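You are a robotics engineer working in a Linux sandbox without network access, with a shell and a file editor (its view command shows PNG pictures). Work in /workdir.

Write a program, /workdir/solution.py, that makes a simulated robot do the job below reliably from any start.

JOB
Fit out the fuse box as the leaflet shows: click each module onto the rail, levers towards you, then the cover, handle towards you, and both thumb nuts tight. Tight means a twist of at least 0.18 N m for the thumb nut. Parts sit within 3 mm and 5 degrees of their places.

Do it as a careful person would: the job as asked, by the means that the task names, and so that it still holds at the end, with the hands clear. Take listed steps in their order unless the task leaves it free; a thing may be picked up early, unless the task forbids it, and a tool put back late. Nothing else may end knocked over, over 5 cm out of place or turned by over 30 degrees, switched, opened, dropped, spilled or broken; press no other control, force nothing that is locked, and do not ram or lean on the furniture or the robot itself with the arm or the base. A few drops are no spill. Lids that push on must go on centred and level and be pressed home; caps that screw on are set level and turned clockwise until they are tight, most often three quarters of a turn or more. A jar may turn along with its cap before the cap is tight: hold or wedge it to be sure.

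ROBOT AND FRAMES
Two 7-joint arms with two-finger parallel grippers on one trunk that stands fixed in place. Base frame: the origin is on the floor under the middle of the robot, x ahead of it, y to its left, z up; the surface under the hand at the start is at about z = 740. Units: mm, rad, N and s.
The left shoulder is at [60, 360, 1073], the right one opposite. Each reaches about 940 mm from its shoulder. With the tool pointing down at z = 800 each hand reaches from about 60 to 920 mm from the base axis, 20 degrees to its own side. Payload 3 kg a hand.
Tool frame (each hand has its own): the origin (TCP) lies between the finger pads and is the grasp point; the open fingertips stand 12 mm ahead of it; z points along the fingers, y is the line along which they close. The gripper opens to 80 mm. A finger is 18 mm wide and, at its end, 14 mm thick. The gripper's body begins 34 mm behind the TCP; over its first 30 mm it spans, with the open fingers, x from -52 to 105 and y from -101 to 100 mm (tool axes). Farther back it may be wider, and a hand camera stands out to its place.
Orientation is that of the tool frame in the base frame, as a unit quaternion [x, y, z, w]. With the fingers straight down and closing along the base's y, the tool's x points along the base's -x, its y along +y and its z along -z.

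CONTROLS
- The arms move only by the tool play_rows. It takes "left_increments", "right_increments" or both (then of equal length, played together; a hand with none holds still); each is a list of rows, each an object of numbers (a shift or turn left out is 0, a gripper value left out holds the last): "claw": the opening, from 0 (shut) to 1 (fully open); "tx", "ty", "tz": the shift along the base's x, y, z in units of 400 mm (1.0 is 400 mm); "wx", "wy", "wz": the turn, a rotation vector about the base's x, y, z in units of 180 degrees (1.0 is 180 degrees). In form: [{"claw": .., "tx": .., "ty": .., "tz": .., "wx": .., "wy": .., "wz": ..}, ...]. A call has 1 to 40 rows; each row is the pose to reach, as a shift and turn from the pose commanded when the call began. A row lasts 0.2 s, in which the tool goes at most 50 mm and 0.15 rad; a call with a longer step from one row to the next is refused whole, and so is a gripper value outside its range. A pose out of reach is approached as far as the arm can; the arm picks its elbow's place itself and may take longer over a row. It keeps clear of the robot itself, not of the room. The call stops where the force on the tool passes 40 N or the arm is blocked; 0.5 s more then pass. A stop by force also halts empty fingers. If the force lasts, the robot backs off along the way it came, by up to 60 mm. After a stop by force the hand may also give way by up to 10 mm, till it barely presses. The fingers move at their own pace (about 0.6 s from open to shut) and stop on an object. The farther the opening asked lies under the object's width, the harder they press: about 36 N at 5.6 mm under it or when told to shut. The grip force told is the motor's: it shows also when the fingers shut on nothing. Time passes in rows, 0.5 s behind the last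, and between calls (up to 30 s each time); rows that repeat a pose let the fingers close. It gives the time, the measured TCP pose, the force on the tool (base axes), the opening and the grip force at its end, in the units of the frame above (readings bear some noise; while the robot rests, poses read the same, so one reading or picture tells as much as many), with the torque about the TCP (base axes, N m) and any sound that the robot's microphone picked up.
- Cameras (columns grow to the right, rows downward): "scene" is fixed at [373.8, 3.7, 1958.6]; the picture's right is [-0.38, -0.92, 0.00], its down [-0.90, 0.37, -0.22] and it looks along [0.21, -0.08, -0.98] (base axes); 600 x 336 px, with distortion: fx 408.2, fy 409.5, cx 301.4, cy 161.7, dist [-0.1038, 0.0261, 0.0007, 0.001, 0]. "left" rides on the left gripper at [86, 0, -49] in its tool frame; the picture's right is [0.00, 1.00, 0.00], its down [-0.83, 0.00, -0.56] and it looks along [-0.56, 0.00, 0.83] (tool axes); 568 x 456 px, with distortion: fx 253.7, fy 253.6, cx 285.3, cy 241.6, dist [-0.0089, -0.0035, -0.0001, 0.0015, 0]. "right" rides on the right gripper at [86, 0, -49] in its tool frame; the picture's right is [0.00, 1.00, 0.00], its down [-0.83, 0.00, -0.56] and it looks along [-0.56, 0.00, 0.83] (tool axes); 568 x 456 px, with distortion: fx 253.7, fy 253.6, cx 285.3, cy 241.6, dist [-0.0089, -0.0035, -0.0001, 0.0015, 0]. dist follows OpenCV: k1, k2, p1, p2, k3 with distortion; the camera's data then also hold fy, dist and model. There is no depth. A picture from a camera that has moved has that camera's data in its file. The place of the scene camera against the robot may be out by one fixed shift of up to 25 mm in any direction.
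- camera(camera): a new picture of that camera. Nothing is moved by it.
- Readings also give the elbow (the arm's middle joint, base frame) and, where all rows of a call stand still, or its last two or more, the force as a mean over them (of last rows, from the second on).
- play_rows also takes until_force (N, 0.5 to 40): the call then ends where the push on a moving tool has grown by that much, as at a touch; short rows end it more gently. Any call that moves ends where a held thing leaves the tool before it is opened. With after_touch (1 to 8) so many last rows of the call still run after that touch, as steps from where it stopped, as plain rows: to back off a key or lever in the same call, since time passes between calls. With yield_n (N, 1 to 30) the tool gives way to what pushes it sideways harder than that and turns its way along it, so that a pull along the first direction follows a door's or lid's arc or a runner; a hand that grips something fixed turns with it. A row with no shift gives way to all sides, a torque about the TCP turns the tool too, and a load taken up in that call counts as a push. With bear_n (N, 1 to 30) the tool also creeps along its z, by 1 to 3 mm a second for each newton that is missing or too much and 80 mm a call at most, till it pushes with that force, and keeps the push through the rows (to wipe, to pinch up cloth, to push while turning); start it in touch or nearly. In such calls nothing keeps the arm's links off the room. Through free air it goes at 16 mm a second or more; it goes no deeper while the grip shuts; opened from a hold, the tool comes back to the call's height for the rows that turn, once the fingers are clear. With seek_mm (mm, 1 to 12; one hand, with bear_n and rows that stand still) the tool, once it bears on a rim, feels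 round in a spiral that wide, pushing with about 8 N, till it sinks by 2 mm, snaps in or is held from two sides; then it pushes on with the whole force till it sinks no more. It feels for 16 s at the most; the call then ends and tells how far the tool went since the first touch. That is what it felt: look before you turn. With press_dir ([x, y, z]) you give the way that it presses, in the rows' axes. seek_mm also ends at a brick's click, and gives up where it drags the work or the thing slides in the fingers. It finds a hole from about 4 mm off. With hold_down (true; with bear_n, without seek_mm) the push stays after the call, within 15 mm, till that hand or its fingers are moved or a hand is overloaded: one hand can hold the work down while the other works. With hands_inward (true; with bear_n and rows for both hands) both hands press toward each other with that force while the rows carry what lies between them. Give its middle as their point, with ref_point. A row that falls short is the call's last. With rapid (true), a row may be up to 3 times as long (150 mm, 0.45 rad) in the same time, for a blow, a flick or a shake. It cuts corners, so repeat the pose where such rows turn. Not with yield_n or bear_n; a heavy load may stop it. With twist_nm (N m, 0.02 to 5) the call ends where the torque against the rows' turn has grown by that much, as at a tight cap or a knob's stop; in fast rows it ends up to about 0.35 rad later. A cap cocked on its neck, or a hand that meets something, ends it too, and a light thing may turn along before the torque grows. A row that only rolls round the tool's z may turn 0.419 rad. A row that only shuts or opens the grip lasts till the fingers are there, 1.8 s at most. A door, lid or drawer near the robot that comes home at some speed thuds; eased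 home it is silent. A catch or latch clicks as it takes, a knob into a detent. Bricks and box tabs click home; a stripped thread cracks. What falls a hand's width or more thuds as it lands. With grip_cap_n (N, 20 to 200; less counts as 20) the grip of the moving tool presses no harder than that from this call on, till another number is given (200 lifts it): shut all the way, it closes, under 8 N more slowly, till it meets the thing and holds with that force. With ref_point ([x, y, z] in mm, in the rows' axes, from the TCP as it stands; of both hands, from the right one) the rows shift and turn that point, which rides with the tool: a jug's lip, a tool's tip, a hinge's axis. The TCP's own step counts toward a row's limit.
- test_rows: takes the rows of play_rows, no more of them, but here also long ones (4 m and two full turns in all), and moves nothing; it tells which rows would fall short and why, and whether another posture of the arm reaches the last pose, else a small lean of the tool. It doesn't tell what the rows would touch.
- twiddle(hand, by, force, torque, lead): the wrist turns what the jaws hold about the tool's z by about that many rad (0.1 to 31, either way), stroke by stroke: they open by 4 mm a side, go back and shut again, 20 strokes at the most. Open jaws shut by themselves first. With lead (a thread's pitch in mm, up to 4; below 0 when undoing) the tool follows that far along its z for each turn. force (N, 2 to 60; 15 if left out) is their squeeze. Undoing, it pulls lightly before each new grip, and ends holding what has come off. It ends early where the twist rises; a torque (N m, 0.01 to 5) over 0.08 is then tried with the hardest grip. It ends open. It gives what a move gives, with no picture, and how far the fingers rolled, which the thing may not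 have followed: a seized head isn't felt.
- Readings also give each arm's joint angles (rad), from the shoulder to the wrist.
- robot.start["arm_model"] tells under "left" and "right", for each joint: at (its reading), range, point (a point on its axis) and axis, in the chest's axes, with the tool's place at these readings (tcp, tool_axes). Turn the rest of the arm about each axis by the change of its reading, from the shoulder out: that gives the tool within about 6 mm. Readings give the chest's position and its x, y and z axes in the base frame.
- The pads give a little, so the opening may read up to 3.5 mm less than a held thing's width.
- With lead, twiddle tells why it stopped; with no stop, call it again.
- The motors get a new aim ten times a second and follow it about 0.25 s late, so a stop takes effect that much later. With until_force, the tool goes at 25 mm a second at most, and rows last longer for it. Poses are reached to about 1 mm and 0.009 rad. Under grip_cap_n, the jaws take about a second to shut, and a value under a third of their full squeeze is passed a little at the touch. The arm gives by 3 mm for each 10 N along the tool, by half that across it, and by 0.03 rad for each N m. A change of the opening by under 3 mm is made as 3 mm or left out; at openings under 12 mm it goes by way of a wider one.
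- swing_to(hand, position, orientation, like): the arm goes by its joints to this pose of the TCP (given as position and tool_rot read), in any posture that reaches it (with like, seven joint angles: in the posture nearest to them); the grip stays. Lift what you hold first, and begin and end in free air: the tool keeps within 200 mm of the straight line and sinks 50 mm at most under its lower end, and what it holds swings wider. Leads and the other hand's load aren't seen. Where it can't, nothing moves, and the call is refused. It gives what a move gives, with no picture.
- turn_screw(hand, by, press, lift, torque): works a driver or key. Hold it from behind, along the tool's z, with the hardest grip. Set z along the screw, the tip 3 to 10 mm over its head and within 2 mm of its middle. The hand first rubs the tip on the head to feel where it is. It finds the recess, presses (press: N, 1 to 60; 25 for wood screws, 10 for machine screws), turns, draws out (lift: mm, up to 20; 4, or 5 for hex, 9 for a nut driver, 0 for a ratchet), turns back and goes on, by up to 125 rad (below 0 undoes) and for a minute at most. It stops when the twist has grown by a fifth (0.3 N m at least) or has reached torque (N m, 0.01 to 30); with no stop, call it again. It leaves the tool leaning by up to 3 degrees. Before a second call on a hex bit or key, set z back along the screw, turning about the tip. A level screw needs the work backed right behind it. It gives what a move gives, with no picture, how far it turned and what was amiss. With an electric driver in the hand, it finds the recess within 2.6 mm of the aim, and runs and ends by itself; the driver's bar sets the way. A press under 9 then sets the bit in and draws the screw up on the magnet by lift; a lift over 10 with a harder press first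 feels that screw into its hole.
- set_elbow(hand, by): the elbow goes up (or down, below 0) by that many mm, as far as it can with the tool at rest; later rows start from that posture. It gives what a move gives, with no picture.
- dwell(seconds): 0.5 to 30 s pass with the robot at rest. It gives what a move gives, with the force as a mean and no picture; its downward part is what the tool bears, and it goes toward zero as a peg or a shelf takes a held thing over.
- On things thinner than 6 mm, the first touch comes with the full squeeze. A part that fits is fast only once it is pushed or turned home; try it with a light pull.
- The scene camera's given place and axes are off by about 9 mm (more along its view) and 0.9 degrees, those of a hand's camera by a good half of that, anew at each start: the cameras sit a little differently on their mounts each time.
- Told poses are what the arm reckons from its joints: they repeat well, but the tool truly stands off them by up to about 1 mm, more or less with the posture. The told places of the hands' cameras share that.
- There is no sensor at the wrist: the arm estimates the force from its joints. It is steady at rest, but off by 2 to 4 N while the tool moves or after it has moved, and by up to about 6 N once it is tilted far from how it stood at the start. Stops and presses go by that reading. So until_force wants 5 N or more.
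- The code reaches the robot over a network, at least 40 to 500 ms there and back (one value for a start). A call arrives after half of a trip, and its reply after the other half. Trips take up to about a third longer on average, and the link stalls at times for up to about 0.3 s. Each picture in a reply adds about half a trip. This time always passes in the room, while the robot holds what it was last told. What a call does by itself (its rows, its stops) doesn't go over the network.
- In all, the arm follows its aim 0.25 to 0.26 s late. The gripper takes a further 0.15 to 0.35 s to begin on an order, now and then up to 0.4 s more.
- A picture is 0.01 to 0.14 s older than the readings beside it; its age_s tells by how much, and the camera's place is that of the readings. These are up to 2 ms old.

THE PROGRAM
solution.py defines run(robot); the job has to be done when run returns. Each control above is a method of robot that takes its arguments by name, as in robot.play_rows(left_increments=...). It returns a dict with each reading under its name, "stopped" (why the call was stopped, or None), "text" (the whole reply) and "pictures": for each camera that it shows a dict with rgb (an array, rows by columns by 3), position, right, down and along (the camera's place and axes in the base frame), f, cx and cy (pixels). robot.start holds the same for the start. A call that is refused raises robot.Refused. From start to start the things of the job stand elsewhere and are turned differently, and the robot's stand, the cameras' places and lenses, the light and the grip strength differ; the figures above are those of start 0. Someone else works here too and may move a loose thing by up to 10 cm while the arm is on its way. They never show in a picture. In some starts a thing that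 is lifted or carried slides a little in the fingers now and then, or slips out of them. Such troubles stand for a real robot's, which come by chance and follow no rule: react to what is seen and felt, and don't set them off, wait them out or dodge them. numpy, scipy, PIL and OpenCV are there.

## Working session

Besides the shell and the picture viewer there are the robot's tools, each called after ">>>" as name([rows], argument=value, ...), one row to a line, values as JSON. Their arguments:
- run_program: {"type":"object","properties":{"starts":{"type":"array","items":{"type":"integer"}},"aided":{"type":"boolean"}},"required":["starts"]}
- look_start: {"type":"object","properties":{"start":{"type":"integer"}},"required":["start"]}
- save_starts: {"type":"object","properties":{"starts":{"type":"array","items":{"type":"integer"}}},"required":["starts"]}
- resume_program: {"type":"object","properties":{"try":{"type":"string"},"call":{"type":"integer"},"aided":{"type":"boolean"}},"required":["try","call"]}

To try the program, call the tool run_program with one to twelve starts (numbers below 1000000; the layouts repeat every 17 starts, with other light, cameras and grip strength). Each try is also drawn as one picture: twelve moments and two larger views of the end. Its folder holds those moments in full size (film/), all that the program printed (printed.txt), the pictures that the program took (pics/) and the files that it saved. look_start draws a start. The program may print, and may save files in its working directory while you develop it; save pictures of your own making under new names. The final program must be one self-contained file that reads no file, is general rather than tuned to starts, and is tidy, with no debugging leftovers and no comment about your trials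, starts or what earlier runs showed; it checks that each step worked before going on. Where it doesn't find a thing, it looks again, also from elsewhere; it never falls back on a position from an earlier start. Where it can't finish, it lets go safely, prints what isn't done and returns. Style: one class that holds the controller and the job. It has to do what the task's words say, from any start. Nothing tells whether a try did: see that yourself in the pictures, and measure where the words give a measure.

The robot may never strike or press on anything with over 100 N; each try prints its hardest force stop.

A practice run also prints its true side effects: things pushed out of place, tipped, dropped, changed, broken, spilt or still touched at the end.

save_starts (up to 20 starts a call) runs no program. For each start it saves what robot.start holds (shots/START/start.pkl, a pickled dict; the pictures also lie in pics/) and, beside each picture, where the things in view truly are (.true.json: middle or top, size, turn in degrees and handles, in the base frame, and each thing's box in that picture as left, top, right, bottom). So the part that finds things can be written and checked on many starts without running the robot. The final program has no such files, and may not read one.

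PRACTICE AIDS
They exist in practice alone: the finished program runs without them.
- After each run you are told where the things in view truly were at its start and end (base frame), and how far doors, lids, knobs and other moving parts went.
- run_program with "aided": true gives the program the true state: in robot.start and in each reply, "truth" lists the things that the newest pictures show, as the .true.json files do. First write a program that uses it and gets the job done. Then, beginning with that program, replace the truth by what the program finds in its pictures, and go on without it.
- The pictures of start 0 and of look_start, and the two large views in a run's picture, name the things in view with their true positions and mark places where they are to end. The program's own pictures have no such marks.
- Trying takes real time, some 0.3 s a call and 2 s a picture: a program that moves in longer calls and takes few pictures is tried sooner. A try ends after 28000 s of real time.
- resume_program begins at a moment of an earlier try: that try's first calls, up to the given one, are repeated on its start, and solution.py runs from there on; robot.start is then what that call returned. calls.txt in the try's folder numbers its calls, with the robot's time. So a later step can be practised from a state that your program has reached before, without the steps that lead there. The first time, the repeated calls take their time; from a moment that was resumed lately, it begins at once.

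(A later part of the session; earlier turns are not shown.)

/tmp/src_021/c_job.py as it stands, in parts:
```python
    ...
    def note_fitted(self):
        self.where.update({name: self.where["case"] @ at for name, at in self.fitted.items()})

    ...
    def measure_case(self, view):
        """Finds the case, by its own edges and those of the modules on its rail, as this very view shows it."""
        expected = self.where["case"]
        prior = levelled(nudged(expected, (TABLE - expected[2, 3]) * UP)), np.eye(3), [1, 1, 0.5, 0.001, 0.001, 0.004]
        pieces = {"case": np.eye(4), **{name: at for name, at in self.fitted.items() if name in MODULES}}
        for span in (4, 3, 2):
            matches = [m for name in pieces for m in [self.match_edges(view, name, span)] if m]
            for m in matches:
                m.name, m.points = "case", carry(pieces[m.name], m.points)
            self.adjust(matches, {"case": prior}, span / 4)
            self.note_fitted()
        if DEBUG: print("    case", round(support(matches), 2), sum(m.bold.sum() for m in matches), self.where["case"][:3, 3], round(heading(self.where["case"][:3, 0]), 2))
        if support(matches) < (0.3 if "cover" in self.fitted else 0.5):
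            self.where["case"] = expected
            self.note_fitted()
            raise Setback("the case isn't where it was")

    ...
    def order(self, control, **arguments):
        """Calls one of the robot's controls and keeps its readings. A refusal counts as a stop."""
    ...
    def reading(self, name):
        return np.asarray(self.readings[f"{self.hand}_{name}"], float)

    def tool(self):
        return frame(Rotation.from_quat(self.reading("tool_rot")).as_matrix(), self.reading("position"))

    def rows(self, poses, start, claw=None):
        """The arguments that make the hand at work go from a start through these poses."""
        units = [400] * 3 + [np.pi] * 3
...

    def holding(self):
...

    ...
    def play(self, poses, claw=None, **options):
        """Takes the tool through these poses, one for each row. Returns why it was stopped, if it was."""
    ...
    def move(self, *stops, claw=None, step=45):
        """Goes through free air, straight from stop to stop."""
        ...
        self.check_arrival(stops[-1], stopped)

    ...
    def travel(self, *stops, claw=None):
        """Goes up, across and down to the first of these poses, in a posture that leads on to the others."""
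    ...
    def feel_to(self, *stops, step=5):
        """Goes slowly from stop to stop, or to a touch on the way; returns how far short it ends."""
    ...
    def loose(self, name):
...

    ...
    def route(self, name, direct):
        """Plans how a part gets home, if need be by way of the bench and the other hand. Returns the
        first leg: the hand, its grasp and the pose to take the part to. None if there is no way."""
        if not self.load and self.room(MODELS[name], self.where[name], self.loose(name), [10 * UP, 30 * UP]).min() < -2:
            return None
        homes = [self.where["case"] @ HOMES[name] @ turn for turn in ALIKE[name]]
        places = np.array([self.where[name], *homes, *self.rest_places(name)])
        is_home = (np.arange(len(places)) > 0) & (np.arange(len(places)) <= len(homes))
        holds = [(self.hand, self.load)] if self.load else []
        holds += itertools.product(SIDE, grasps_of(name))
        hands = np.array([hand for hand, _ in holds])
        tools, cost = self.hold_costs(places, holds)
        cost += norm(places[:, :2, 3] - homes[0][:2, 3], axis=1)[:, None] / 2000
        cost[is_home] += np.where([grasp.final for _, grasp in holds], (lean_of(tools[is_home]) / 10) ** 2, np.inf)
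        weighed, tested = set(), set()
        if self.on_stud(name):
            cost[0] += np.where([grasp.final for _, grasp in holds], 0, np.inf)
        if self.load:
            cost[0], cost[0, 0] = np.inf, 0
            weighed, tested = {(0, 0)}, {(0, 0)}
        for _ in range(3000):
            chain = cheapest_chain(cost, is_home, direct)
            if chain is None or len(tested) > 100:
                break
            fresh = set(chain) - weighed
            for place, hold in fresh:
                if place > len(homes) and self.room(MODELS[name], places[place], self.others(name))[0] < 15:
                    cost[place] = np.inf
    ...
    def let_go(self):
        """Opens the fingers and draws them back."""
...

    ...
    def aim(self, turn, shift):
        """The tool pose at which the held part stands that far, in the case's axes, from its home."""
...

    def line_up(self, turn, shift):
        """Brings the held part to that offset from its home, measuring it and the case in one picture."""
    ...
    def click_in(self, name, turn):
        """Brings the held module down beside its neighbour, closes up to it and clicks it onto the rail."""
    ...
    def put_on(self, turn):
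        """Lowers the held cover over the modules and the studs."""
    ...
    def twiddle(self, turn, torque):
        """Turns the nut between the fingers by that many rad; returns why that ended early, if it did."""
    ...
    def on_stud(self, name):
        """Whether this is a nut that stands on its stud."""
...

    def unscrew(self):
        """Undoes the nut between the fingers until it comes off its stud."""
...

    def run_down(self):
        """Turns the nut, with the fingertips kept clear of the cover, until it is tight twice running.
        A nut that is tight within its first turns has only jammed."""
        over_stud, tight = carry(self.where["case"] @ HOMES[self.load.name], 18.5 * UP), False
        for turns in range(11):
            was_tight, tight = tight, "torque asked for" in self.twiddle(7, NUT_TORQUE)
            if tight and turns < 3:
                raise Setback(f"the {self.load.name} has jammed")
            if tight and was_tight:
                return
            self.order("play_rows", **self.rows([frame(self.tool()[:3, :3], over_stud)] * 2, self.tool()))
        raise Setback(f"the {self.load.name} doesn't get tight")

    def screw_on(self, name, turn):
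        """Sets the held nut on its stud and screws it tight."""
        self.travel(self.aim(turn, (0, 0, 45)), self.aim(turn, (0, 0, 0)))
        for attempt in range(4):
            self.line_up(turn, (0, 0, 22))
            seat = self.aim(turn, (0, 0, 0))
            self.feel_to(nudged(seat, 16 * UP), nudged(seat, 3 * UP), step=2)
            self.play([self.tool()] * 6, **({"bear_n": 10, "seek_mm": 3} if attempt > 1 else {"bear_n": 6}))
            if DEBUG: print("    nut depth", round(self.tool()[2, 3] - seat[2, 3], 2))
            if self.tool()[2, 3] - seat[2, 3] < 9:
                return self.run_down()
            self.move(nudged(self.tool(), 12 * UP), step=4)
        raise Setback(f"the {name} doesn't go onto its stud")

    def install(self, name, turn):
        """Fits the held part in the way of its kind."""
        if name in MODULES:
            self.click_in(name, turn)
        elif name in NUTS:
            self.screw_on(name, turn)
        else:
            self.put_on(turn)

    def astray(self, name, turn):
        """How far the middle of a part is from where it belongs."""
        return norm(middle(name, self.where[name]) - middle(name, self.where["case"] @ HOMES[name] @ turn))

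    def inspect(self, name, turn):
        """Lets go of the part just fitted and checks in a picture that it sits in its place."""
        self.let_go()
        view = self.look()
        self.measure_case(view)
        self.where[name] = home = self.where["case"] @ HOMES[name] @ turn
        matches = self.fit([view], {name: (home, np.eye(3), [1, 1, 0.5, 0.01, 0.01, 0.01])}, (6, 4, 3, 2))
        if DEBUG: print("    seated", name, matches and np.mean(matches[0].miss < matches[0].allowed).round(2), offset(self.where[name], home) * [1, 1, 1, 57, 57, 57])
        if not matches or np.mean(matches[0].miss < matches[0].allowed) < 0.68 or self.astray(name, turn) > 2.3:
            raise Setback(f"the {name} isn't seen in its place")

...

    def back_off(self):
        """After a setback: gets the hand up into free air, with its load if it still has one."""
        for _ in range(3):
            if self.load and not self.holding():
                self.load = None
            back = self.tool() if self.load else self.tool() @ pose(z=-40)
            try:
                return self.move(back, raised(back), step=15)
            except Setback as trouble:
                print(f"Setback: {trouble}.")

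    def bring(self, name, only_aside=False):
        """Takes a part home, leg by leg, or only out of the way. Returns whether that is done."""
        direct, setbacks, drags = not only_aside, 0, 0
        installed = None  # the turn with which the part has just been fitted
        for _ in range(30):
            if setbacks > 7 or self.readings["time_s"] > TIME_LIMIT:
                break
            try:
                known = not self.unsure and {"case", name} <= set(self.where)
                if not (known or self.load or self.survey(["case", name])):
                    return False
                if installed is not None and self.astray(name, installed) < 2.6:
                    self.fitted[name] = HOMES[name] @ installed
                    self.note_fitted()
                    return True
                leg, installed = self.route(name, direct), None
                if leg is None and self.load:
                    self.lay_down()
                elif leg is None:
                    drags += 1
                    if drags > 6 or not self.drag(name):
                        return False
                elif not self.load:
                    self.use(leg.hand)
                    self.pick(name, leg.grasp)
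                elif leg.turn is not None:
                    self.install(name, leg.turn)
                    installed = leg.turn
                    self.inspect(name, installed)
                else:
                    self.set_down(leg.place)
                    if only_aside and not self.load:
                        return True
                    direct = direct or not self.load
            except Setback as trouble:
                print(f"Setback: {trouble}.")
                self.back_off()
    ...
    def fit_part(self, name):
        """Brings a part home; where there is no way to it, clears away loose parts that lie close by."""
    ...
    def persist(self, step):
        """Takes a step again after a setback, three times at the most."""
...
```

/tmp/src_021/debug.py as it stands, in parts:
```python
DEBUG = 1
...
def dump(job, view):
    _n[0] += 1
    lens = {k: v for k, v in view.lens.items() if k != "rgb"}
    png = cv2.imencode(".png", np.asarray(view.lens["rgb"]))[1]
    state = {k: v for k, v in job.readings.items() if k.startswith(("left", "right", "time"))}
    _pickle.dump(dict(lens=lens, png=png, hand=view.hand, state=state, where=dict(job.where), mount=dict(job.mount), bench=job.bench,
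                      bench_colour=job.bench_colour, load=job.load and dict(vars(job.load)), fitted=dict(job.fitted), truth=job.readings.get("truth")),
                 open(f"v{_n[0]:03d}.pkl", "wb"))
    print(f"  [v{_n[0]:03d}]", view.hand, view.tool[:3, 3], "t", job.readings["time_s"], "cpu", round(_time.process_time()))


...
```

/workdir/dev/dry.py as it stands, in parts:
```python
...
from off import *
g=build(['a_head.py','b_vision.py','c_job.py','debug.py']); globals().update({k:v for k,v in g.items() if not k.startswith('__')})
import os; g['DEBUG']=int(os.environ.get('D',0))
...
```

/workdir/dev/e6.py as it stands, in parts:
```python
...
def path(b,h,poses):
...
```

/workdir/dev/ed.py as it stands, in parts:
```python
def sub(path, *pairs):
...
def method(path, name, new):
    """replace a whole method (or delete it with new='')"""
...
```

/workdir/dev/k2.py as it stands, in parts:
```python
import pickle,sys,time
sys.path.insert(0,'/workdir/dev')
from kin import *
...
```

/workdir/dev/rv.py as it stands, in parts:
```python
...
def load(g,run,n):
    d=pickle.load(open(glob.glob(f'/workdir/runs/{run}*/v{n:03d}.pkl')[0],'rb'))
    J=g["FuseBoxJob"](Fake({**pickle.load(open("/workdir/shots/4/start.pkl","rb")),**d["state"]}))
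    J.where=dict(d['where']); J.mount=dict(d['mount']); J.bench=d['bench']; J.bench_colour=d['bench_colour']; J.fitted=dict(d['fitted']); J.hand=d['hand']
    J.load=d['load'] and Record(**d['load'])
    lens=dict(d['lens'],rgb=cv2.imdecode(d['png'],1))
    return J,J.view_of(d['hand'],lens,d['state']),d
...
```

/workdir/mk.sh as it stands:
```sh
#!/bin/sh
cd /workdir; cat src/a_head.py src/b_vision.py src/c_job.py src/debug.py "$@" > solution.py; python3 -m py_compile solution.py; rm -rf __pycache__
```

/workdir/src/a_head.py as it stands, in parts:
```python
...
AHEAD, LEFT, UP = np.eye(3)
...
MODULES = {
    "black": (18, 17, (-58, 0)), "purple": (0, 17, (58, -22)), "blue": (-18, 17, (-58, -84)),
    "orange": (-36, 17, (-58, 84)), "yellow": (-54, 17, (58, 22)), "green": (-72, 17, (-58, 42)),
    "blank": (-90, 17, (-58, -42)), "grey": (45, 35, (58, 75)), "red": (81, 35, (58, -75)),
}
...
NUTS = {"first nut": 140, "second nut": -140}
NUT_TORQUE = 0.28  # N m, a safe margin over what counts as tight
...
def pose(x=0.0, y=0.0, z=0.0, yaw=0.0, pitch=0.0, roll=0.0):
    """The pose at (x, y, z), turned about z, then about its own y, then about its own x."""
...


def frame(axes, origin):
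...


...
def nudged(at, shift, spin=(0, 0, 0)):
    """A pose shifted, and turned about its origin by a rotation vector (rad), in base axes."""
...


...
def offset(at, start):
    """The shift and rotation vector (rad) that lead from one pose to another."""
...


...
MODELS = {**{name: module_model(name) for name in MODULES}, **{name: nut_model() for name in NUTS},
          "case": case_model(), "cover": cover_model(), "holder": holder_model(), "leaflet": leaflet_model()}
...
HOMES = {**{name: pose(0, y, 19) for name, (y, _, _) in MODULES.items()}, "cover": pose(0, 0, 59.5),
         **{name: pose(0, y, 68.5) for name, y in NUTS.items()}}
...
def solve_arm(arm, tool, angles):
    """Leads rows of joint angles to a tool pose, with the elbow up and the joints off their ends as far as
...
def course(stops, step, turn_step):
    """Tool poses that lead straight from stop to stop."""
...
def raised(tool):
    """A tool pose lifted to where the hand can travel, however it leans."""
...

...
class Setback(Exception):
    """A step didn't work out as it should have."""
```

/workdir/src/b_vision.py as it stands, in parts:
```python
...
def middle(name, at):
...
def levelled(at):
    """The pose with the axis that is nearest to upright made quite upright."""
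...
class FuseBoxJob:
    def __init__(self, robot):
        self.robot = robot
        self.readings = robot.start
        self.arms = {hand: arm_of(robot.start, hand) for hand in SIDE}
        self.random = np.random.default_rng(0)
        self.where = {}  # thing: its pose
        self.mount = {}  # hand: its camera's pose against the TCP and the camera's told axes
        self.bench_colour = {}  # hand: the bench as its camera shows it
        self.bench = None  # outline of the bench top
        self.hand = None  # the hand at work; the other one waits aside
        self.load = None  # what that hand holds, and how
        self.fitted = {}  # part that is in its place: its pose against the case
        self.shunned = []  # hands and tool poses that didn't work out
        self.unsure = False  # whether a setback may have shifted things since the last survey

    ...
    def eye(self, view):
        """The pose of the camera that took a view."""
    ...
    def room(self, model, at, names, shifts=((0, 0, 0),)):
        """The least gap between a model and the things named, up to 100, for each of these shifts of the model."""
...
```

```bash
cd /workdir/dev; export OMP_NUM_THREADS=1 OPENBLAS_NUM_THREADS=1; cat > /tmp/e.py <<'E'
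import sys; sys.path.insert(0,'/workdir/dev')
from ed import *
sub('b_vision.py',("self.fitted = {}  # part that is in its place: its pose against the case","self.fitted = []  # the parts that are in their places"))
sub('debug.py',("fitted=dict(job.fitted)","fitted=list(job.fitted)"))
sub('c_job.py',
("""self.where.update({name: self.where["case"] @ at for name, at in self.fitted.items()})""","""self.where.update({name: self.where["case"] @ HOMES[name] for name in self.fitted})"""),
("""**{name: at for name, at in self.fitted.items() if name in MODULES}}""","""**{name: HOMES[name] for name in self.fitted if name in MODULES}}"""),
("""        if not self.load and self.room(MODELS[name], self.where[name], self.loose(name), [10 * UP, 30 * UP]).min() < -2:
""","""        if self.load and self.on_stud(name):
            return Record(hand=self.hand, grasp=self.load, place=self.where[name], turn=np.eye(4))
        if not self.load and self.room(MODELS[name], self.where[name], self.loose(name), [10 * UP, 30 * UP]).min() < -2:
"""),
("""        if self.on_stud(name):
            self.unscrew()
        self.play(course([self.tool(), nudged(self.tool(), 30 * UP)], 8, 0.1))
        self.move(raised(self.tool()))
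""","""        if not self.on_stud(name):
            self.play(course([self.tool(), nudged(self.tool(), 30 * UP)], 8, 0.1))
            self.move(raised(self.tool()))

    def holds_fast(self):
        \"\"\"Whether the held part is at its home, or nearly, and withstands a light pull there.\"\"\"
        if self.astray(self.load.name) > 9:
            return False
        self.play([nudged(self.tool(), height * UP) for height in (2, 4, 6, 6)])
        fast = self.reading("force")[2] < -8
        if fast:
            self.play([nudged(self.tool(), -height * UP) for height in (3, 5, 5)])
        return fast
"""),
("""        \"\"\"Closes in on a part, looking twice, and lifts it. Leaves it alone if it doesn't lie as planned.\"\"\"""",
"""        \"\"\"Closes in on a part, looking twice, grips it and, unless it is on a stud, lifts it.
        Leaves it alone if it doesn't lie as planned.\"\"\""""),
("""    def astray(self, name, turn):""","""    def astray(self, name):"""),
("""middle(name, self.where["case"] @ HOMES[name] @ turn))""","""middle(name, self.where["case"] @ HOMES[name]))"""),
("""    def inspect(self, name, turn):""","""    def inspect(self, name):"""),
("""home = self.where["case"] @ HOMES[name] @ turn""","""home = self.where["case"] @ HOMES[name]"""),
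("self.astray(name, turn) > 2.3","self.astray(name) > 2.3"),
("""        installed = None  # the turn with which the part has just been fitted
""","""        installed = False  # a picture shows that a nut is in its place, but not that it is tight
"""),
("""                if installed is not None and self.astray(name, installed) < 2.6:
                    self.fitted[name] = HOMES[name] @ installed
""","""                if not self.load and self.astray(name) < 2.6 and (installed or name not in NUTS):
                    self.fitted.append(name)
"""),
("self.route(name, direct), None","self.route(name, direct), False"),
("""                    installed = leg.turn
                    self.inspect(name, installed)""","""                    installed = True
                    self.inspect(name)"""),
)
method('c_job.py','run_down','''
    def run_down(self):
        """Turns the nut, with the hand upright over it and clear of the cover, until it is tight twice running.
        One that is tight long before it can be down has jammed, and is taken off again."""
        name = self.load.name
        (x, y, height), seat = self.where[name][:3, 3], (self.where["case"] @ HOMES[name])[2, 3]
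        tight = False
        for turns in range(14):
            start = self.tool()
            centred = frame(levelled(start)[:3, :3], [x, y, seat + 18.5])
            poses = [start, *course([start, centred], 10, 0.1), centred]
            self.order("play_rows", **self.rows(poses, start, self.load.opening))
            was_tight, tight = tight, "torque asked for" in self.twiddle(7, NUT_TORQUE)
            if tight and turns < height - seat - 4:
                self.unscrew()
                raise Setback(f"the {name} had jammed")
            if tight and was_tight:
                return
        raise Setback(f"the {name} doesn't get tight")
''')
method('c_job.py','screw_on','''
    def start_thread(self, name, turn):
        """Sets the held nut on its stud, feeling round for it if need be, and gives it a first small turn."""
        self.travel(self.aim(turn, (0, 0, 45)), self.aim(turn, (0, 0, 0)))
        for _ in range(4):
            self.line_up(turn, (0, 0, 22))
            seat = self.aim(turn, (0, 0, 0))
            self.feel_to(nudged(seat, 16 * UP), nudged(seat, 3 * UP), step=2)
            self.play([self.tool()] * 6, bear_n=6)
            if DEBUG: print("    nut depth", offset(self.tool(), seat)[:3])
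            if self.tool()[2, 3] - seat[2, 3] > 7.3:
                self.play([self.tool()] * 6, bear_n=10, seek_mm=4)
            x, y, height = offset(self.tool(), seat)[:3]
            if DEBUG: print("    nut depth", offset(self.tool(), seat)[:3])
            if np.hypot(x, y) < 6 and 4 < height < 8 or self.holds_fast():
                self.play([self.where[name] @ pose(yaw=-yaw) @ self.load.grip for yaw in range(0, 37, 6)], bear_n=6)
                return
            self.move(nudged(self.tool(), 12 * UP), step=4)
        raise Setback(f"the {name} doesn't go onto its stud")
''')
method('c_job.py','install','''
    def install(self, name, turn):
        """Fits the held part in the way of its kind."""
        if name in MODULES:
            self.click_in(name, turn)
        elif name == "cover":
            self.put_on(turn)
        else:
            if not self.on_stud(name):
                self.start_thread(name, turn)
            self.run_down()
''')
method('c_job.py','back_off','''
    def back_off(self):
        """After a setback: gets the hand up into free air, with its load if it still has one and that is free."""
        for _ in range(3):
            try:
                if self.load and not self.holding():
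                    self.load = None
                if self.load and self.holds_fast():
                    self.let_go()
                back = self.tool() if self.load else self.tool() @ pose(z=-40)
                return self.move(back, raised(back), step=15)
            except Setback as trouble:
                print(f"Setback: {trouble}.")
''')
E
python3 /tmp/e.py; sed -i "s/J.fitted=dict(d\['fitted'\])/J.fitted=list(d['fitted'])/" rv.py; grep -n fitted dry.py; cat dry.py | head -70
```

```text
# kinematic dry run of the whole job with a fake robot and no vision
from off import *
g=build(['a_head.py','b_vision.py','c_job.py','debug.py']); globals().update({k:v for k,v in g.items() if not k.startswith('__')})
import os; g['DEBUG']=int(os.environ.get('D',0))
class Dry:
    class Refused(Exception): pass
    def __init__(s,k):
        s.start=pickle.load(open(f'/workdir/shots/{k%17}/start.pkl','rb')); s.st={a:b for a,b in s.start.items() if a!='pictures'}
        s.arms={h:arm_of(s.start,h) for h in SIDE}; s.log=[]; s.width=None; s.tw=0
    def tool(s,h): return frame(Rotation.from_quat(s.st[h+'_tool_rot']).as_matrix(),s.st[h+'_position'])
    def put(s,h,T,q):
        s.st[h+'_position']=T[:3,3].copy(); s.st[h+'_tool_rot']=Rotation.from_matrix(T[:3,:3]).as_quat(); s.st[h+'_joint angles']=q
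    def play_rows(s,**kw):
        h='left' if 'left_increments' in kw else 'right'; T0=s.tool(h); s.st['text']='snap'; s.st['stopped']=None
        rows=kw[h+'_increments']; r=rows[-1]
        T=nudged(T0,np.array([r[k] for k in('tx','ty','tz')])*400,np.array([r[k] for k in('wx','wy','wz')])*np.pi)
        if 'until_force' in kw and s.J.load and s.J.load.name not in NUTS: T=nudged(T,UP*max(0,TABLE-lowest(s.J.load.name,T@inv(s.J.load.grip))))
        q,c=solve_arm(s.arms[h],T,np.array([s.st[h+'_joint angles']]))
        if np.isinf(c[0]): s.log.append(f'SHORT{T[:3,3].round()}')
        s.put(h,T,q[0]); s.st['time_s']+=0.2*len(rows)+0.8
        if 'claw' in r: s.st[h+'_grip_width']=r['claw']*80 or s.width
        return dict(s.st)
    def swing_to(s,hand,position,orientation,like):
        T=linkage(s.arms[hand],np.linspace(s.st[hand+'_joint angles'],like,20))[0]
        if s.J.load and lean_of(T).max()>8 and sum(norm(offset(a,b)[3:]) for a,b in zip(T,T[1:]))>3: s.log.append('REFUSED'); raise s.Refused('no way')
        s.st['stopped']=None
        s.st['time_s']+=3.5; s.put(hand,frame(Rotation.from_quat(orientation).as_matrix(),position),np.array(like)); return dict(s.st)
    def dwell(s,**kw): return dict(s.st)
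    def test_rows(s,**kw): return {'text':''}
    def twiddle(s,**kw): return {**s.st,'stopped':'torque asked for'}
class J_(FuseBoxJob):
    def look(s): return None
    def survey(s,n): s.unsure=False; return True
    def lies_as_noted(s,n): return True
    def measure_grip(s,v): pass
    def measure_case(s,v): pass
    def has_slid(s): return False
    def fit(s,*a): return [Record(bold=np.ones(100),miss=np.zeros(100),allowed=1)]
    def run_down(s): return True
    def pick(s,name,grasp):
        s.robot.width=grasp.width; a=s.where[name]@grasp.grip; s.robot.log.append(f"{name[:3]}:{s.hand[0]}{grasp.width}/{lean_of(a):.0f}"); super().pick(name,grasp)
    def drag(s,name): s.robot.log.append('DRAG'); return super().drag(name)
    def swing(s,end,angles,splits=3):
        if splits<3: s.robot.log.append('via')
        super().swing(end,angles,splits)
if __name__=='__main__':
  for k in map(int,sys.argv[1:]):
    R=Dry(k); J=R.J=J_(R); J.where,J.mount,J.bench,J.bench_colour=pickle.load(open(f'/tmp/est{k}.pkl','rb')); t0=time.time()
    J.run()
    print(k%17,'cpu',round(time.time()-t0),'sim',round(R.st['time_s']),' '.join(R.log),flush=True)
```

```bash
cd /workdir; cat > /tmp/exp2.py <<'E'


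class Exp(FuseBoxJob):
    done = ()

    def once(self, tag):
        fresh = tag not in self.done
        self.done += (tag,)
        return fresh

    def truth(self, tag):
        self.order("camera", camera=self.hand)
        t = self.readings.get("truth")
        t = t.get("things") if isinstance(t, dict) else t
        print("  TRUTH", tag, [(x["name"][-4:], x["centre"], x["yaw"], x["tilt"]) for x in t or [] if "nut" in x["name"] or "case" in x["name"]],
              "tool", self.tool()[:3, 3], "j7", self.reading("joint angles")[6])

    def twiddle(self, turn, torque):
        out = super().twiddle(turn, torque)
        self.count = getattr(self, "count", 0) + 1
        if turn < 0 or self.count < 3:
            self.truth("twiddle")
        if self.load.name == "first nut" and self.count == 2 and self.once("abort"):
            raise Setback("TEST abort")
        if self.load.name == "second nut" and self.count == 2 and self.once("jam"):
            return "torque asked for"
        return out

    def feel_to(self, *stops, step=5):
        if step == 2 and self.load.name == "second nut" and self.once("off"):
            stops = [s @ pose(2.2, 1.0) for s in stops]
        return super().feel_to(*stops, step=step)

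    def start_thread(self, name, turn):
        super().start_thread(name, turn)
        self.truth("started")
        if name == "first nut":
            print("    FAST", self.holds_fast())
            self.truth("pulled")

    def run_down(self):
        self.count = 0
        super().run_down()
        self.truth("down")

    def run(self):
        self.persist(self.begin)
        for name in ("cover", *NUTS):
            print("==", name, self.readings["time_s"])
            print(self.fit_part(name))
        self.persist(self.finish)


def run(robot):
    Exp(robot).run()
E
./mk.sh /tmp/exp2.py; cd dev; export OMP_NUM_THREADS=1 OPENBLAS_NUM_THREADS=1; timeout 500 python3 dry.py 24 25
```

```text
Setback: the first nut doesn't go onto its stud.
Setback: the first nut doesn't go onto its stud.
Setback: the first nut doesn't go onto its stud.
Setback: the first nut doesn't go onto its stud.
Setback: the first nut doesn't go onto its stud.
Setback: the first nut doesn't go onto its stud.
Setback: the first nut doesn't go onto its stud.
Setback: the first nut doesn't go onto its stud.
Setback: the first nut doesn't go onto its stud.
Setback: the first nut doesn't go onto its stud.
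Setback: the first nut doesn't go onto its stud.
Setback: the first nut doesn't go onto its stud.
Setback: the first nut doesn't go onto its stud.
Setback: the first nut doesn't go onto its stud.
Setback: the first nut doesn't go onto its stud.
Setback: the first nut doesn't go onto its stud.
Not fitted: first nut, second nut.
7 cpu 49 sim 1553 bla:l45/2 pur:l45/1 blu:l45/0 ora:l45/3 yel:l45/2 gre:l45/1 bla:l45/0 bla:l45/13 via via bla:r45/0 gre:l45/13 via via gre:l45/0 red:l46/13 red:l45/52 via via red:l45/0 cov:r14/0 fir:r25/0 fir:r25/0 fir:r25/0 fir:r25/0 fir:r25/0 fir:r25/0 fir:r25/0 fir:r25/0 fir:r25/0 fir:r25/0 fir:r25/0 fir:r25/0 fir:r25/0 fir:r25/0 fir:r25/0
Setback: the first nut doesn't go onto its stud.
Setback: the first nut doesn't go onto its stud.
Setback: the first nut doesn't go onto its stud.
Setback: the first nut doesn't go onto its stud.
Setback: the first nut doesn't go onto its stud.
Setback: the first nut doesn't go onto its stud.
Setback: the first nut doesn't go onto its stud.
Setback: the first nut doesn't go onto its stud.
Setback: the first nut doesn't go onto its stud.
Setback: the first nut doesn't go onto its stud.
Setback: the first nut doesn't go onto its stud.
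Setback: the first nut doesn't go onto its stud.
Setback: the first nut doesn't go onto its stud.
Setback: the first nut doesn't go onto its stud.
Setback: the first nut doesn't go onto its stud.
Setback: the first nut doesn't go onto its stud.
Not fitted: first nut, second nut.
8 cpu 51 sim 1636 bla:r45/0 pur:l45/1 pur:r45/0 blu:r45/0 ora:r45/12 yel:l45/0 yel:r45/0 gre:r45/0 bla:l46/0 bla:l45/13 via via bla:r45/0 gre:l46/13 gre:l45/52 REFUSED via via gre:r45/0 red:l45/46 via REFUSED via via via red:r45/0 cov:r14/0 fir:r25/0 fir:r25/0 fir:r25/0 fir:r25/0 fir:r25/0 fir:r25/0 fir:r25/0 fir:r25/0 fir:r25/0 fir:r25/0 fir:r25/0 fir:r25/0 fir:r25/0 fir:r25/0 fir:r25/0
```

```bash
cd /workdir/dev; python3 - <<'E'
s=open('dry.py').read()
s=s.replace("        q,c=solve_arm(s.arms[h],T,","        if 'bear_n' in kw and s.J.load and s.J.load.name in NUTS and len(rows)==6: T=nudged(T,3.3*UP)\n        q,c=solve_arm(s.arms[h],T,")
open('dry.py','w').write(s)
E
export OMP_NUM_THREADS=1 OPENBLAS_NUM_THREADS=1; timeout 500 python3 dry.py 24
```

```text
The fuse box is fitted out.
7 cpu 38 sim 520 bla:l45/2 pur:l45/1 blu:l45/0 ora:l45/3 yel:l45/2 gre:l45/1 bla:l45/0 bla:l45/13 via via bla:r45/0 gre:l45/13 via via gre:l45/0 red:l46/13 red:l45/52 via via red:l45/0 cov:r14/0 fir:r25/0 sec:r25/0
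```

>>> run_program(starts=[7,25,28,30], aided=true)

```text
start 7: the program ran to its end; ended at 1082 s after 296 calls; force stops 0; side effects: none; picture: runs/022_start7/film.png
truly, at the start (base frame, mm): fuse box case middle [639.0, -64.0, 779.0], turned -90.0 degrees; fuse box cover middle [748.0, -475.0, 755.0], turned 70.0 degrees; red isolator middle [838.0, 310.0, 758.0], turned -113.0 degrees; grey trip switch middle [670.0, 454.0, 758.0], turned -3.0 degrees; black breaker middle [582.0, 271.0, 784.0], turned -93.0 degrees; purple breaker middle [697.0, 244.0, 784.0], turned -93.0 degrees; blue breaker middle [579.0, 188.0, 784.0], turned -93.0 degrees; orange breaker middle [586.0, 355.0, 784.0], turned -93.0 degrees; yellow breaker middle [699.0, 288.0, 784.0], turned -93.0 degrees; green breaker middle [584.0, 313.0, 784.0], turned -93.0 degrees; blank module middle [413.0, 110.0, 749.0], turned -175.0 degrees; thumb nut middle [543.0, -306.0, 748.0], turned -75.0 degrees; thumb nut middle [468.0, -385.0, 748.0], turned 169.0 degrees; breaker holder middle [640.0, 269.0, 752.0], turned -93.0 degrees
truly, at the end (base frame, mm): fuse box case middle [638.0, -64.0, 779.0], turned -90.0 degrees; fuse box cover middle [638.0, -65.0, 814.0], turned -90.0 degrees; red isolator middle [838.0, 310.0, 758.0], turned -113.0 degrees; grey trip switch middle [670.0, 454.0, 758.0], turned -3.0 degrees; black breaker middle [582.0, 271.0, 784.0], turned -93.0 degrees; purple breaker middle [697.0, 244.0, 784.0], turned -93.0 degrees; blue breaker middle [579.0, 188.0, 784.0], turned -93.0 degrees; orange breaker middle [586.0, 355.0, 784.0], turned -93.0 degrees; yellow breaker middle [699.0, 288.0, 784.0], turned -93.0 degrees; green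 breaker middle [584.0, 313.0, 784.0], turned -93.0 degrees; blank module middle [413.0, 110.0, 749.0], turned -175.0 degrees; thumb nut middle [639.0, 76.0, 817.0], turned -136.0 degrees; thumb nut middle [637.0, -204.0, 817.0], turned -30.0 degrees
[ 639.7 -203.7  824.2] miss [0. 0. 0. 0. 0. 0.] F [ 0.2  1.2 -0.8] w 38.0 twiddle fingers rolled: 6.999 strokes: 3
  TRUTH twiddle [('case', [639.0, -64.0, 779.0], -90.0, 0), (' nut', [639.0, 76.0, 817.0], -136.0, 0), (' nut', [639.0, -204.0, 822.0], -55.0, 0)] tool [ 639.7 -203.7  824.2] j7 1.452
      > r [ 639.8 -202.9  826.6] miss [0. 0. 0. 0. 0. 0.] F [0.  0.9 0.3] w 37.8 twiddle fingers rolled: 6.999 strokes: 4
  TRUTH twiddle [('case', [639.0, -64.0, 779.0], -90.0, 0), (' nut', [639.0, 76.0, 817.0], -136.0, 0), (' nut', [639.0, -204.0, 821.0], -96.0, 0)] tool [ 639.8 -202.9  826.6] j7 -0.667
      > r [ 640.4 -203.   826.4] miss [0. 0. 0. 0. 0. 0.] F [ 0.5  1.4 -0.4] w 37.8 twiddle fingers rolled: 6.999 strokes: 4
      > r [ 639.8 -203.2  827.2] miss [0. 0. 0. 0. 0. 0.] F [-1.   1.   0.1] w 37.8 twiddle fingers rolled: 6.999 strokes: 4
      > r [ 639.5 -203.   826.2] miss [0. 0. 0. 0. 0. 0.] F [-0.4  1.5  1.3] w 37.8 twiddle fingers rolled: 6.999 strokes: 4
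      > r [ 639.8 -203.1  827. ] miss [0. 0. 0. 0. 0. 0.] F [-1.7 -0.5 -0.8] w 37.1 twiddle fingers rolled: 2.793 strokes: 3 stopped: the twist at the wrist rose to the torque asked for
      > r [ 638.8 -202.3  828.2] miss [0. 0. 0. 0. 0. 0.] F [-1.3  1.5 -0.2] w 37.4 twiddle fingers rolled: 6.999 strokes: 6
      > r [ 639.2 -204.1  827.7] miss [0. 0. 0. 0. 0. 0.] F [-1.   0.5 -0.3] w 40.1 twiddle fingers rolled: 0.367 strokes: 2 stopped: the twist at the wrist rose to the torque asked for
      > r [ 638.2 -202.7  829.6] miss [0. 0. 0. 0. 0. 0.] F [-1.2  1.7 -0.9] w 38.2 twiddle fingers rolled: 3.508 strokes: 7 stopped: the twist at the wrist rose to the torque asked for
  TRUTH down [('case', [638.0, -64.0, 779.0], -90.0, 0), (' nut', [639.0, 76.0, 817.0], -136.0, 0), (' nut', [637.0, -204.0, 817.0], -30.0, 0)] tool [ 638.2 -202.7  829.6] j7 -0.836
      > r [ 638.2 -202.7  829.6] miss [-0.1  0.  -0.1  0.   0.   0. ] F [-1.2  1.5 -0.9] w 41.2 
      > r [ 638.2 -202.6  882.5] miss [-0.1  0.2  0.3  0.   0.   0. ] F [-0.6  0.5 -0.8] w 41.2 
  [v077] right [ 638.1 -202.4  882.8] t 1077.5 cpu 104
    case 0.9 278 [638.7  -62.08 740.15] -0.11
    seated second nut 0.96 [-0.38 -0.22  0.31  0.11 -0.1  -0.  ]
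True
      > r [ 638.1 -202.4  920. ] miss [ 0.2 -0.5 -0.3  0.  -0.1  0. ] F [-1.4  2.4 -1.8] w 79.9 
      > r [ 400. -560. 1050.] miss [-0.2  0.5  0.3  0.1 -0.1  0. ] F [ 0.4  1.9 -0.4] w 79.9 swing [-0.53 -0.45 -0.    2.58  0.    1.   -0.53] got [-0.52 -0.45 -0.02  2.58 -0.01  1.   -0.53]

start 25: the program ran to its end; ended at 974 s after 270 calls; force stops 0; side effects: none; picture: runs/022_start25/film.png
truly, at the start (base frame, mm): fuse box case middle [675.0, -170.0, 779.0], turned -90.0 degrees; fuse box cover middle [816.0, -602.0, 755.0], turned -103.0 degrees; red isolator middle [818.0, 41.0, 761.0], turned -49.0 degrees; grey trip switch middle [855.0, 326.0, 758.0], turned 125.0 degrees; black breaker middle [617.0, 145.0, 784.0], turned -90.0 degrees; purple breaker middle [733.0, 124.0, 784.0], turned -90.0 degrees; blue breaker middle [617.0, 61.0, 784.0], turned -90.0 degrees; orange breaker middle [616.0, 229.0, 784.0], turned -90.0 degrees; yellow breaker middle [733.0, 168.0, 784.0], turned -90.0 degrees; green breaker middle [617.0, 187.0, 784.0], turned -90.0 degrees; blank module middle [542.0, 294.0, 749.0], turned 167.0 degrees; thumb nut middle [477.0, -307.0, 748.0], turned 137.0 degrees; thumb nut middle [397.0, -325.0, 748.0], turned -113.0 degrees; breaker holder middle [675.0, 146.0, 752.0], turned -90.0 degrees
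truly, at the end (base frame, mm): fuse box case middle [673.0, -170.0, 779.0], turned -90.0 degrees; fuse box cover middle [674.0, -171.0, 814.0], turned -90.0 degrees; red isolator middle [818.0, 41.0, 761.0], turned -49.0 degrees; grey trip switch middle [855.0, 326.0, 758.0], turned 125.0 degrees; black breaker middle [617.0, 145.0, 784.0], turned -90.0 degrees; purple breaker middle [733.0, 124.0, 784.0], turned -90.0 degrees; blue breaker middle [617.0, 61.0, 784.0], turned -90.0 degrees; orange breaker middle [616.0, 229.0, 784.0], turned -90.0 degrees; yellow breaker middle [733.0, 168.0, 784.0], turned -90.0 degrees; green breaker middle [617.0, 187.0, 784.0], turned -90.0 degrees; blank module middle [542.0, 294.0, 749.0], turned 167.0 degrees; thumb nut middle [674.0, -30.0, 817.0], turned -100.0 degrees; thumb nut middle [673.0, -310.0, 817.0], turned 167.0 degrees
0.04  6.42]
      > r [ 672.9 -309.6  830.2] miss [ 0.2  0.3 -0.2  0.   0.  -0.1] F [-5.6  1.1  7.3] w 23.6 {'bear_n': 6}
  TRUTH started [('case', [674.0, -170.0, 779.0], -90.0, 0), (' nut', [674.0, -30.0, 817.0], -100.0, 0), (' nut', [674.0, -310.0, 823.0], -179.0, 0)] tool [ 673.1 -309.3  830. ] j7 -1.937
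      > r [ 673.8 -310.2  823.7] miss [0. 0. 0. 0. 0. 0.] F [ 0.5  0.6 -0.4] w 38.0 twiddle fingers rolled: 6.999 strokes: 3
  TRUTH twiddle [('case', [674.0, -170.0, 779.0], -90.0, 0), (' nut', [674.0, -30.0, 817.0], -100.0, 0), (' nut', [674.0, -310.0, 822.0], 140.0, 0)] tool [ 673.8 -310.2  823.7] j7 1.621
      > r [ 673.4 -309.9  826.4] miss [0. 0. 0. 0. 0. 0.] F [-0.3  1.  -1.5] w 37.8 twiddle fingers rolled: 6.999 strokes: 4
  TRUTH twiddle [('case', [674.0, -170.0, 779.0], -90.0, 0), (' nut', [674.0, -30.0, 817.0], -100.0, 0), (' nut', [673.0, -310.0, 821.0], 99.0, 0)] tool [ 673.4 -309.9  826.4] j7 -0.468
      > r [ 673.  -309.9  826.4] miss [0. 0. 0. 0. 0. 0.] F [0.8 0.3 0.1] w 37.8 twiddle fingers rolled: 6.999 strokes: 4
      > r [ 672.7 -310.1  826.7] miss [0. 0. 0. 0. 0. 0.] F [ 0.1 -0.5 -0.4] w 37.8 twiddle fingers rolled: 6.999 strokes: 4
      > r [ 672.7 -309.7  826.1] miss [0. 0. 0. 0. 0. 0.] F [ 0.5 -0.3  0.8] w 37.8 twiddle fingers rolled: 6.999 strokes: 3
      > r [ 672.9 -310.1  826.5] miss [0. 0. 0. 0. 0. 0.] F [-0.5  0.6 -0.2] w 36.9 twiddle fingers rolled: 3.176 strokes: 3 stopped: the twist at the wrist rose to the torque asked for
      > r [ 673.2 -310.1  827.6] miss [0. 0. 0. 0. 0. 0.] F [-0.4  1.2 -0.3] w 37.3 twiddle fingers rolled: 0.035 strokes: 2 stopped: the twist at the wrist rose to the torque asked for
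  TRUTH down [('case', [673.0, -170.0, 779.0], -90.0, 0), (' nut', [674.0, -30.0, 817.0], -100.0, 0), (' nut', [673.0, -310.0, 817.0], 167.0, 0)] tool [ 673.2 -310.1  827.6] j7 0.695
      > r [ 673.2 -310.1  827.6] miss [0. 0. 0. 0. 0. 0.] F [-0.4  1.2 -0.2] w 40.1 
      > r [ 673.1 -310.1  880.6] miss [-0.5 -0.1  0.5  0.   0.   0. ] F [ 1.5  0.  -0.7] w 40.1 
  [v063] right [ 672.6 -310.2  881.1] t 969.8 cpu 87
    case 0.93 135 [ 673.52 -169.7   740.63] -0.15
    seated second nut 0.86 [-0.07 -0.15  0.31  0.04 -0.04 -0.  ]
True
      > r [ 672.6 -310.2  920. ] miss [ 0.4  0.1 -0.1  0.   0.   0. ] F [ 0.6 -0.4 -0.7] w 79.9 
      > r [ 400. -560. 1050.] miss [-0.3 -0.1 -0.1 -0.   0.1  0.1] F [1.1 0.4 0.5] w 79.9 swing [-0.53 -0.45 -0.    2.58 -0.    1.   -0.53] got [-0.52 -0.45 -0.02  2.58 -0.01  1.   -0.53]

start 28: the program ran to its end; ended at 1077 s after 283 calls; force stops 0; side effects: none; picture: runs/022_start28/film.png
truly, at the start (base frame, mm): fuse box case middle [745.0, -28.0, 779.0], turned -90.0 degrees; fuse box cover middle [844.0, -482.0, 755.0], turned -90.0 degrees; red isolator middle [794.0, 228.0, 784.0], turned -81.0 degrees; grey trip switch middle [667.0, 509.0, 758.0], turned -15.0 degrees; black breaker middle [668.0, 284.0, 784.0], turned -81.0 degrees; purple breaker middle [786.0, 280.0, 784.0], turned -81.0 degrees; blue breaker middle [681.0, 201.0, 784.0], turned -81.0 degrees; orange breaker middle [655.0, 367.0, 784.0], turned -81.0 degrees; yellow breaker middle [779.0, 324.0, 784.0], turned -81.0 degrees; green breaker middle [662.0, 326.0, 784.0], turned -81.0 degrees; blank module middle [458.0, 194.0, 749.0], turned 123.0 degrees; thumb nut middle [554.0, -236.0, 748.0], turned -105.0 degrees; thumb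 nut middle [656.0, -339.0, 748.0], turned 36.0 degrees; breaker holder middle [725.0, 293.0, 752.0], turned -81.0 degrees
truly, at the end (base frame, mm): fuse box case middle [742.0, -30.0, 779.0], turned -91.0 degrees; fuse box cover middle [743.0, -32.0, 814.0], turned -91.0 degrees; red isolator middle [794.0, 228.0, 784.0], turned -81.0 degrees; grey trip switch middle [667.0, 509.0, 758.0], turned -15.0 degrees; black breaker middle [668.0, 284.0, 784.0], turned -81.0 degrees; purple breaker middle [786.0, 280.0, 784.0], turned -81.0 degrees; blue breaker middle [681.0, 201.0, 784.0], turned -81.0 degrees; orange breaker middle [655.0, 367.0, 784.0], turned -81.0 degrees; yellow breaker middle [779.0, 324.0, 784.0], turned -81.0 degrees; green breaker middle [662.0, 326.0, 784.0], turned -81.0 degrees; blank module middle [458.0, 194.0, 749.0], turned 123.0 degrees; thumb nut middle [740.0, -170.0, 817.0], turned -107.0 degrees; thumb nut middle [745.0, 110.0, 817.0], turned 77.0 degrees

      > r [ 740.7 -170.5  823.7] miss [0. 0. 0. 0. 0. 0.] F [-0.8  0.   0.4] w 40.2 twiddle fingers rolled: 6.999 strokes: 3
  TRUTH twiddle [('case', [742.0, -30.0, 779.0], -91.0, 0), (' nut', [740.0, -170.0, 822.0], -136.0, 0), (' nut', [745.0, 110.0, 817.0], 77.0, 0)] tool [ 740.7 -170.5  823.7] j7 1.381
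      > r [ 740.5 -170.8  826.1] miss [0. 0. 0. 0. 0. 0.] F [-0.4 -0.7 -0.6] w 38.4 twiddle fingers rolled: 6.999 strokes: 4
  TRUTH twiddle [('case', [742.0, -30.0, 779.0], -91.0, 0), (' nut', [740.0, -170.0, 821.0], 179.0, 0), (' nut', [745.0, 110.0, 817.0], 77.0, 0)] tool [ 740.5 -170.8  826.1] j7 -0.726
      > r [ 740.  -171.1  824.8] miss [0. 0. 0. 0. 0. 0.] F [ 0.5 -0.2 -0.5] w 38.1 twiddle fingers rolled: 6.999 strokes: 4
      > r [ 740.6 -171.1  826.4] miss [0. 0. 0. 0. 0. 0.] F [-0.5 -0.2 -0.5] w 37.8 twiddle fingers rolled: 6.999 strokes: 4
      > r [ 740.3 -171.1  825.5] miss [0. 0. 0. 0. 0. 0.] F [ 0.8  0.3 -0.4] w 37.8 twiddle fingers rolled: 6.999 strokes: 3
      > r [ 740.4 -171.4  826.1] miss [0. 0. 0. 0. 0. 0.] F [-0.2  0.  -1. ] w 37.2 twiddle fingers rolled: 2.793 strokes: 3 stopped: the twist at the wrist rose to the torque asked for
      > r [ 740.5 -171.6  826.2] miss [0. 0. 0. 0. 0. 0.] F [ 0.3 -1.2 -0.1] w 38.1 twiddle fingers rolled: 6.999 strokes: 7
      > r [ 740.7 -171.4  826.5] miss [0. 0. 0. 0. 0. 0.] F [ 0.7  0.5 -0.3] w 39.0 twiddle fingers rolled: 2.321 strokes: 3 stopped: the twist at the wrist rose to the torque asked for
      > r [ 740.5 -171.5  826.5] miss [0. 0. 0. 0. 0. 0.] F [ 0.  -1.3 -0.2] w 38.1 twiddle fingers rolled: 0.035 strokes: 2 stopped: the twist at the wrist rose to the torque asked for
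  TRUTH down [('case', [742.0, -30.0, 779.0], -91.0, 0), (' nut', [740.0, -170.0, 817.0], -107.0, 0), (' nut', [745.0, 110.0, 817.0], 77.0, 0)] tool [ 740.5 -171.5  826.5] j7 -0.44
      > r [ 740.5 -171.5  826.5] miss [0. 0. 0. 0. 0. 0.] F [ 0.  -1.3 -0.1] w 41.1 
      > r [ 740.5 -171.4  879.5] miss [-0.2  0.2  0.7  0.   0.   0. ] F [-0.9  0.8 -0.7] w 41.1 
  [v064] right [ 740.3 -171.2  880.2] t 1072.5 cpu 86
    case 0.93 263 [743.12 -31.26 739.98] -1.01
    seated second nut 0.87 [-0.06 -0.24  0.21  0.03 -0.08 -0.  ]
True
      > r [ 740.3 -171.2  920. ] miss [-0.2 -0.1 -0.5  0.   0.   0. ] F [ 0.2 -0.6  0.3] w 80.1 
      > r [ 400. -560. 1050.] miss [ 0.6 -0.4 -0.7  0.2  0.  -0.2] F [ 0.9  0.1 -0.4] w 80.1 swing [-0.53 -0.45 -0.    2.58  0.    1.   -0.53] got [-0.51 -0.44 -0.02  2.58 -0.01  1.   -0.52]

start 30: the program ran to its end; ended at 933 s after 255 calls; force stops 1, the hardest at 40 N; side effects: none; picture: runs/022_start30/film.png
truly, at the start (base frame, mm): fuse box case middle [675.0, -28.0, 779.0], turned -90.0 degrees; fuse box cover middle [708.0, -416.0, 755.0], turned -93.0 degrees; red isolator middle [742.0, 238.0, 784.0], turned -82.0 degrees; grey trip switch middle [912.0, 413.0, 758.0], turned -28.0 degrees; black breaker middle [617.0, 296.0, 784.0], turned -82.0 degrees; purple breaker middle [735.0, 290.0, 784.0], turned -82.0 degrees; blue breaker middle [629.0, 212.0, 784.0], turned -82.0 degrees; orange breaker middle [605.0, 379.0, 784.0], turned -82.0 degrees; yellow breaker middle [729.0, 334.0, 784.0], turned -82.0 degrees; green breaker middle [611.0, 337.0, 784.0], turned -82.0 degrees; blank module middle [395.0, 229.0, 749.0], turned -40.0 degrees; thumb nut middle [527.0, -231.0, 748.0], turned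 -104.0 degrees; thumb nut middle [439.0, -266.0, 748.0], turned 164.0 degrees; breaker holder middle [674.0, 304.0, 752.0], turned -82.0 degrees; leaflet middle [968.0, -28.0, 873.0], turned -90.0 degrees
truly, at the end (base frame, mm): fuse box case middle [674.0, -28.0, 779.0], turned -90.0 degrees; fuse box cover middle [674.0, -29.0, 814.0], turned -90.0 degrees; red isolator middle [742.0, 238.0, 784.0], turned -82.0 degrees; grey trip switch middle [912.0, 413.0, 758.0], turned -28.0 degrees; black breaker middle [617.0, 296.0, 784.0], turned -82.0 degrees; purple breaker middle [735.0, 290.0, 784.0], turned -82.0 degrees; blue breaker middle [629.0, 212.0, 784.0], turned -82.0 degrees; orange breaker middle [605.0, 379.0, 784.0], turned -82.0 degrees; yellow breaker middle [729.0, 334.0, 784.0], turned -82.0 degrees; green breaker middle [611.0, 337.0, 784.0], turned -82.0 degrees; blank module middle [395.0, 229.0, 749.0], turned -40.0 degrees; thumb nut middle [675.0, 112.0, 817.0], turned 146.0 degrees; thumb nut middle [673.0, -168.0, 817.0], turned 13.0 degrees
pth [0.05 0.07 6.63]
      > r [ 673.6 -167.   829.9] miss [-0.1  0.2 -0.1  0.2 -0.1  0.2] F [-2.1 -3.1  5.3] w 25.0 {'bear_n': 6}
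  TRUTH started [('case', [674.0, -28.0, 779.0], -90.0, 0), (' nut', [675.0, 112.0, 817.0], 146.0, 0), (' nut', [674.0, -168.0, 823.0], 32.0, 0)] tool [ 673.5 -166.8  829.8] j7 -1.742
      > r [ 673.4 -167.4  822.7] miss [0. 0. 0. 0. 0. 0.] F [-0.3 -0.8 -0.7] w 40.6 twiddle fingers rolled: 6.999 strokes: 3
  TRUTH twiddle [('case', [674.0, -28.0, 779.0], -90.0, 0), (' nut', [675.0, 112.0, 817.0], 146.0, 0), (' nut', [674.0, -168.0, 822.0], -7.0, 0)] tool [ 673.4 -167.4  822.7] j7 1.857
      > r [ 673.4 -167.5  825.7] miss [0. 0. 0. 0. 0. 0.] F [-0.3 -0.6  0.7] w 39.0 twiddle fingers rolled: 6.999 strokes: 4
  TRUTH twiddle [('case', [674.0, -28.0, 779.0], -90.0, 0), (' nut', [675.0, 112.0, 817.0], 146.0, 0), (' nut', [674.0, -168.0, 821.0], -47.0, 0)] tool [ 673.4 -167.5  825.7] j7 -0.222
      > r [ 673.4 -167.4  825.1] miss [0. 0. 0. 0. 0. 0.] F [ 0.5 -1.6 -0.3] w 39.0 twiddle fingers rolled: 6.999 strokes: 4
      > r [ 673.1 -167.3  825.5] miss [0. 0. 0. 0. 0. 0.] F [ 0.2 -1.6  0. ] w 39.0 twiddle fingers rolled: 6.999 strokes: 4
      > r [ 673.5 -167.2  826.3] miss [0. 0. 0. 0. 0. 0.] F [ 0.2 -0.6 -0.1] w 38.7 twiddle fingers rolled: 6.999 strokes: 3
      > r [ 674.  -168.5  825.5] miss [0. 0. 0. 0. 0. 0.] F [ 0.2 -0.2  0.4] w 39.0 twiddle fingers rolled: 2.985 strokes: 3 stopped: the twist at the wrist rose to the torque asked for
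      > r [ 673.5 -168.2  826.6] miss [0. 0. 0. 0. 0. 0.] F [ 1.2 -0.8 -0.4] w 37.8 twiddle fingers rolled: 0.035 strokes: 2 stopped: the twist at the wrist rose to the torque asked for
  TRUTH down [('case', [674.0, -28.0, 779.0], -90.0, 0), (' nut', [675.0, 112.0, 817.0], 146.0, 0), (' nut', [673.0, -168.0, 817.0], 13.0, 0)] tool [ 673.5 -168.2  826.6] j7 1.147
      > r [ 673.5 -168.2  826.6] miss [0. 0. 0. 0. 0. 0.] F [ 1.1 -0.8 -0.3] w 40.6 
      > r [ 673.4 -168.2  879.6] miss [-0.1 -0.1 -0.1  0.   0.   0. ] F [ 0.5 -0.7 -1.2] w 40.6 
  [v060] right [ 673.3 -168.3  879.5] t 929.0 cpu 81
    case 0.9 120 [674.01 -27.9  739.98] -0.09
    seated second nut 0.83 [-0.32  0.01  0.16 -0.    0.03  0.  ]
True
      > r [ 673.3 -168.3  920. ] miss [-0.3  0.3  0.1  0.   0.   0. ] F [ 0.9 -1.7 -0.6] w 79.7 
      > r [ 400. -560. 1050.] miss [ 0.3  0.1  0.2 -0.1 -0.1 -0. ] F [-0.5 -1.1  0.5] w 79.7 swing [-0.53 -0.44 -0.    2.58  0.    1.   -0.53] got [-0.52 -0.45 -0.01  2.58 -0.01  1.   -0.53]
```

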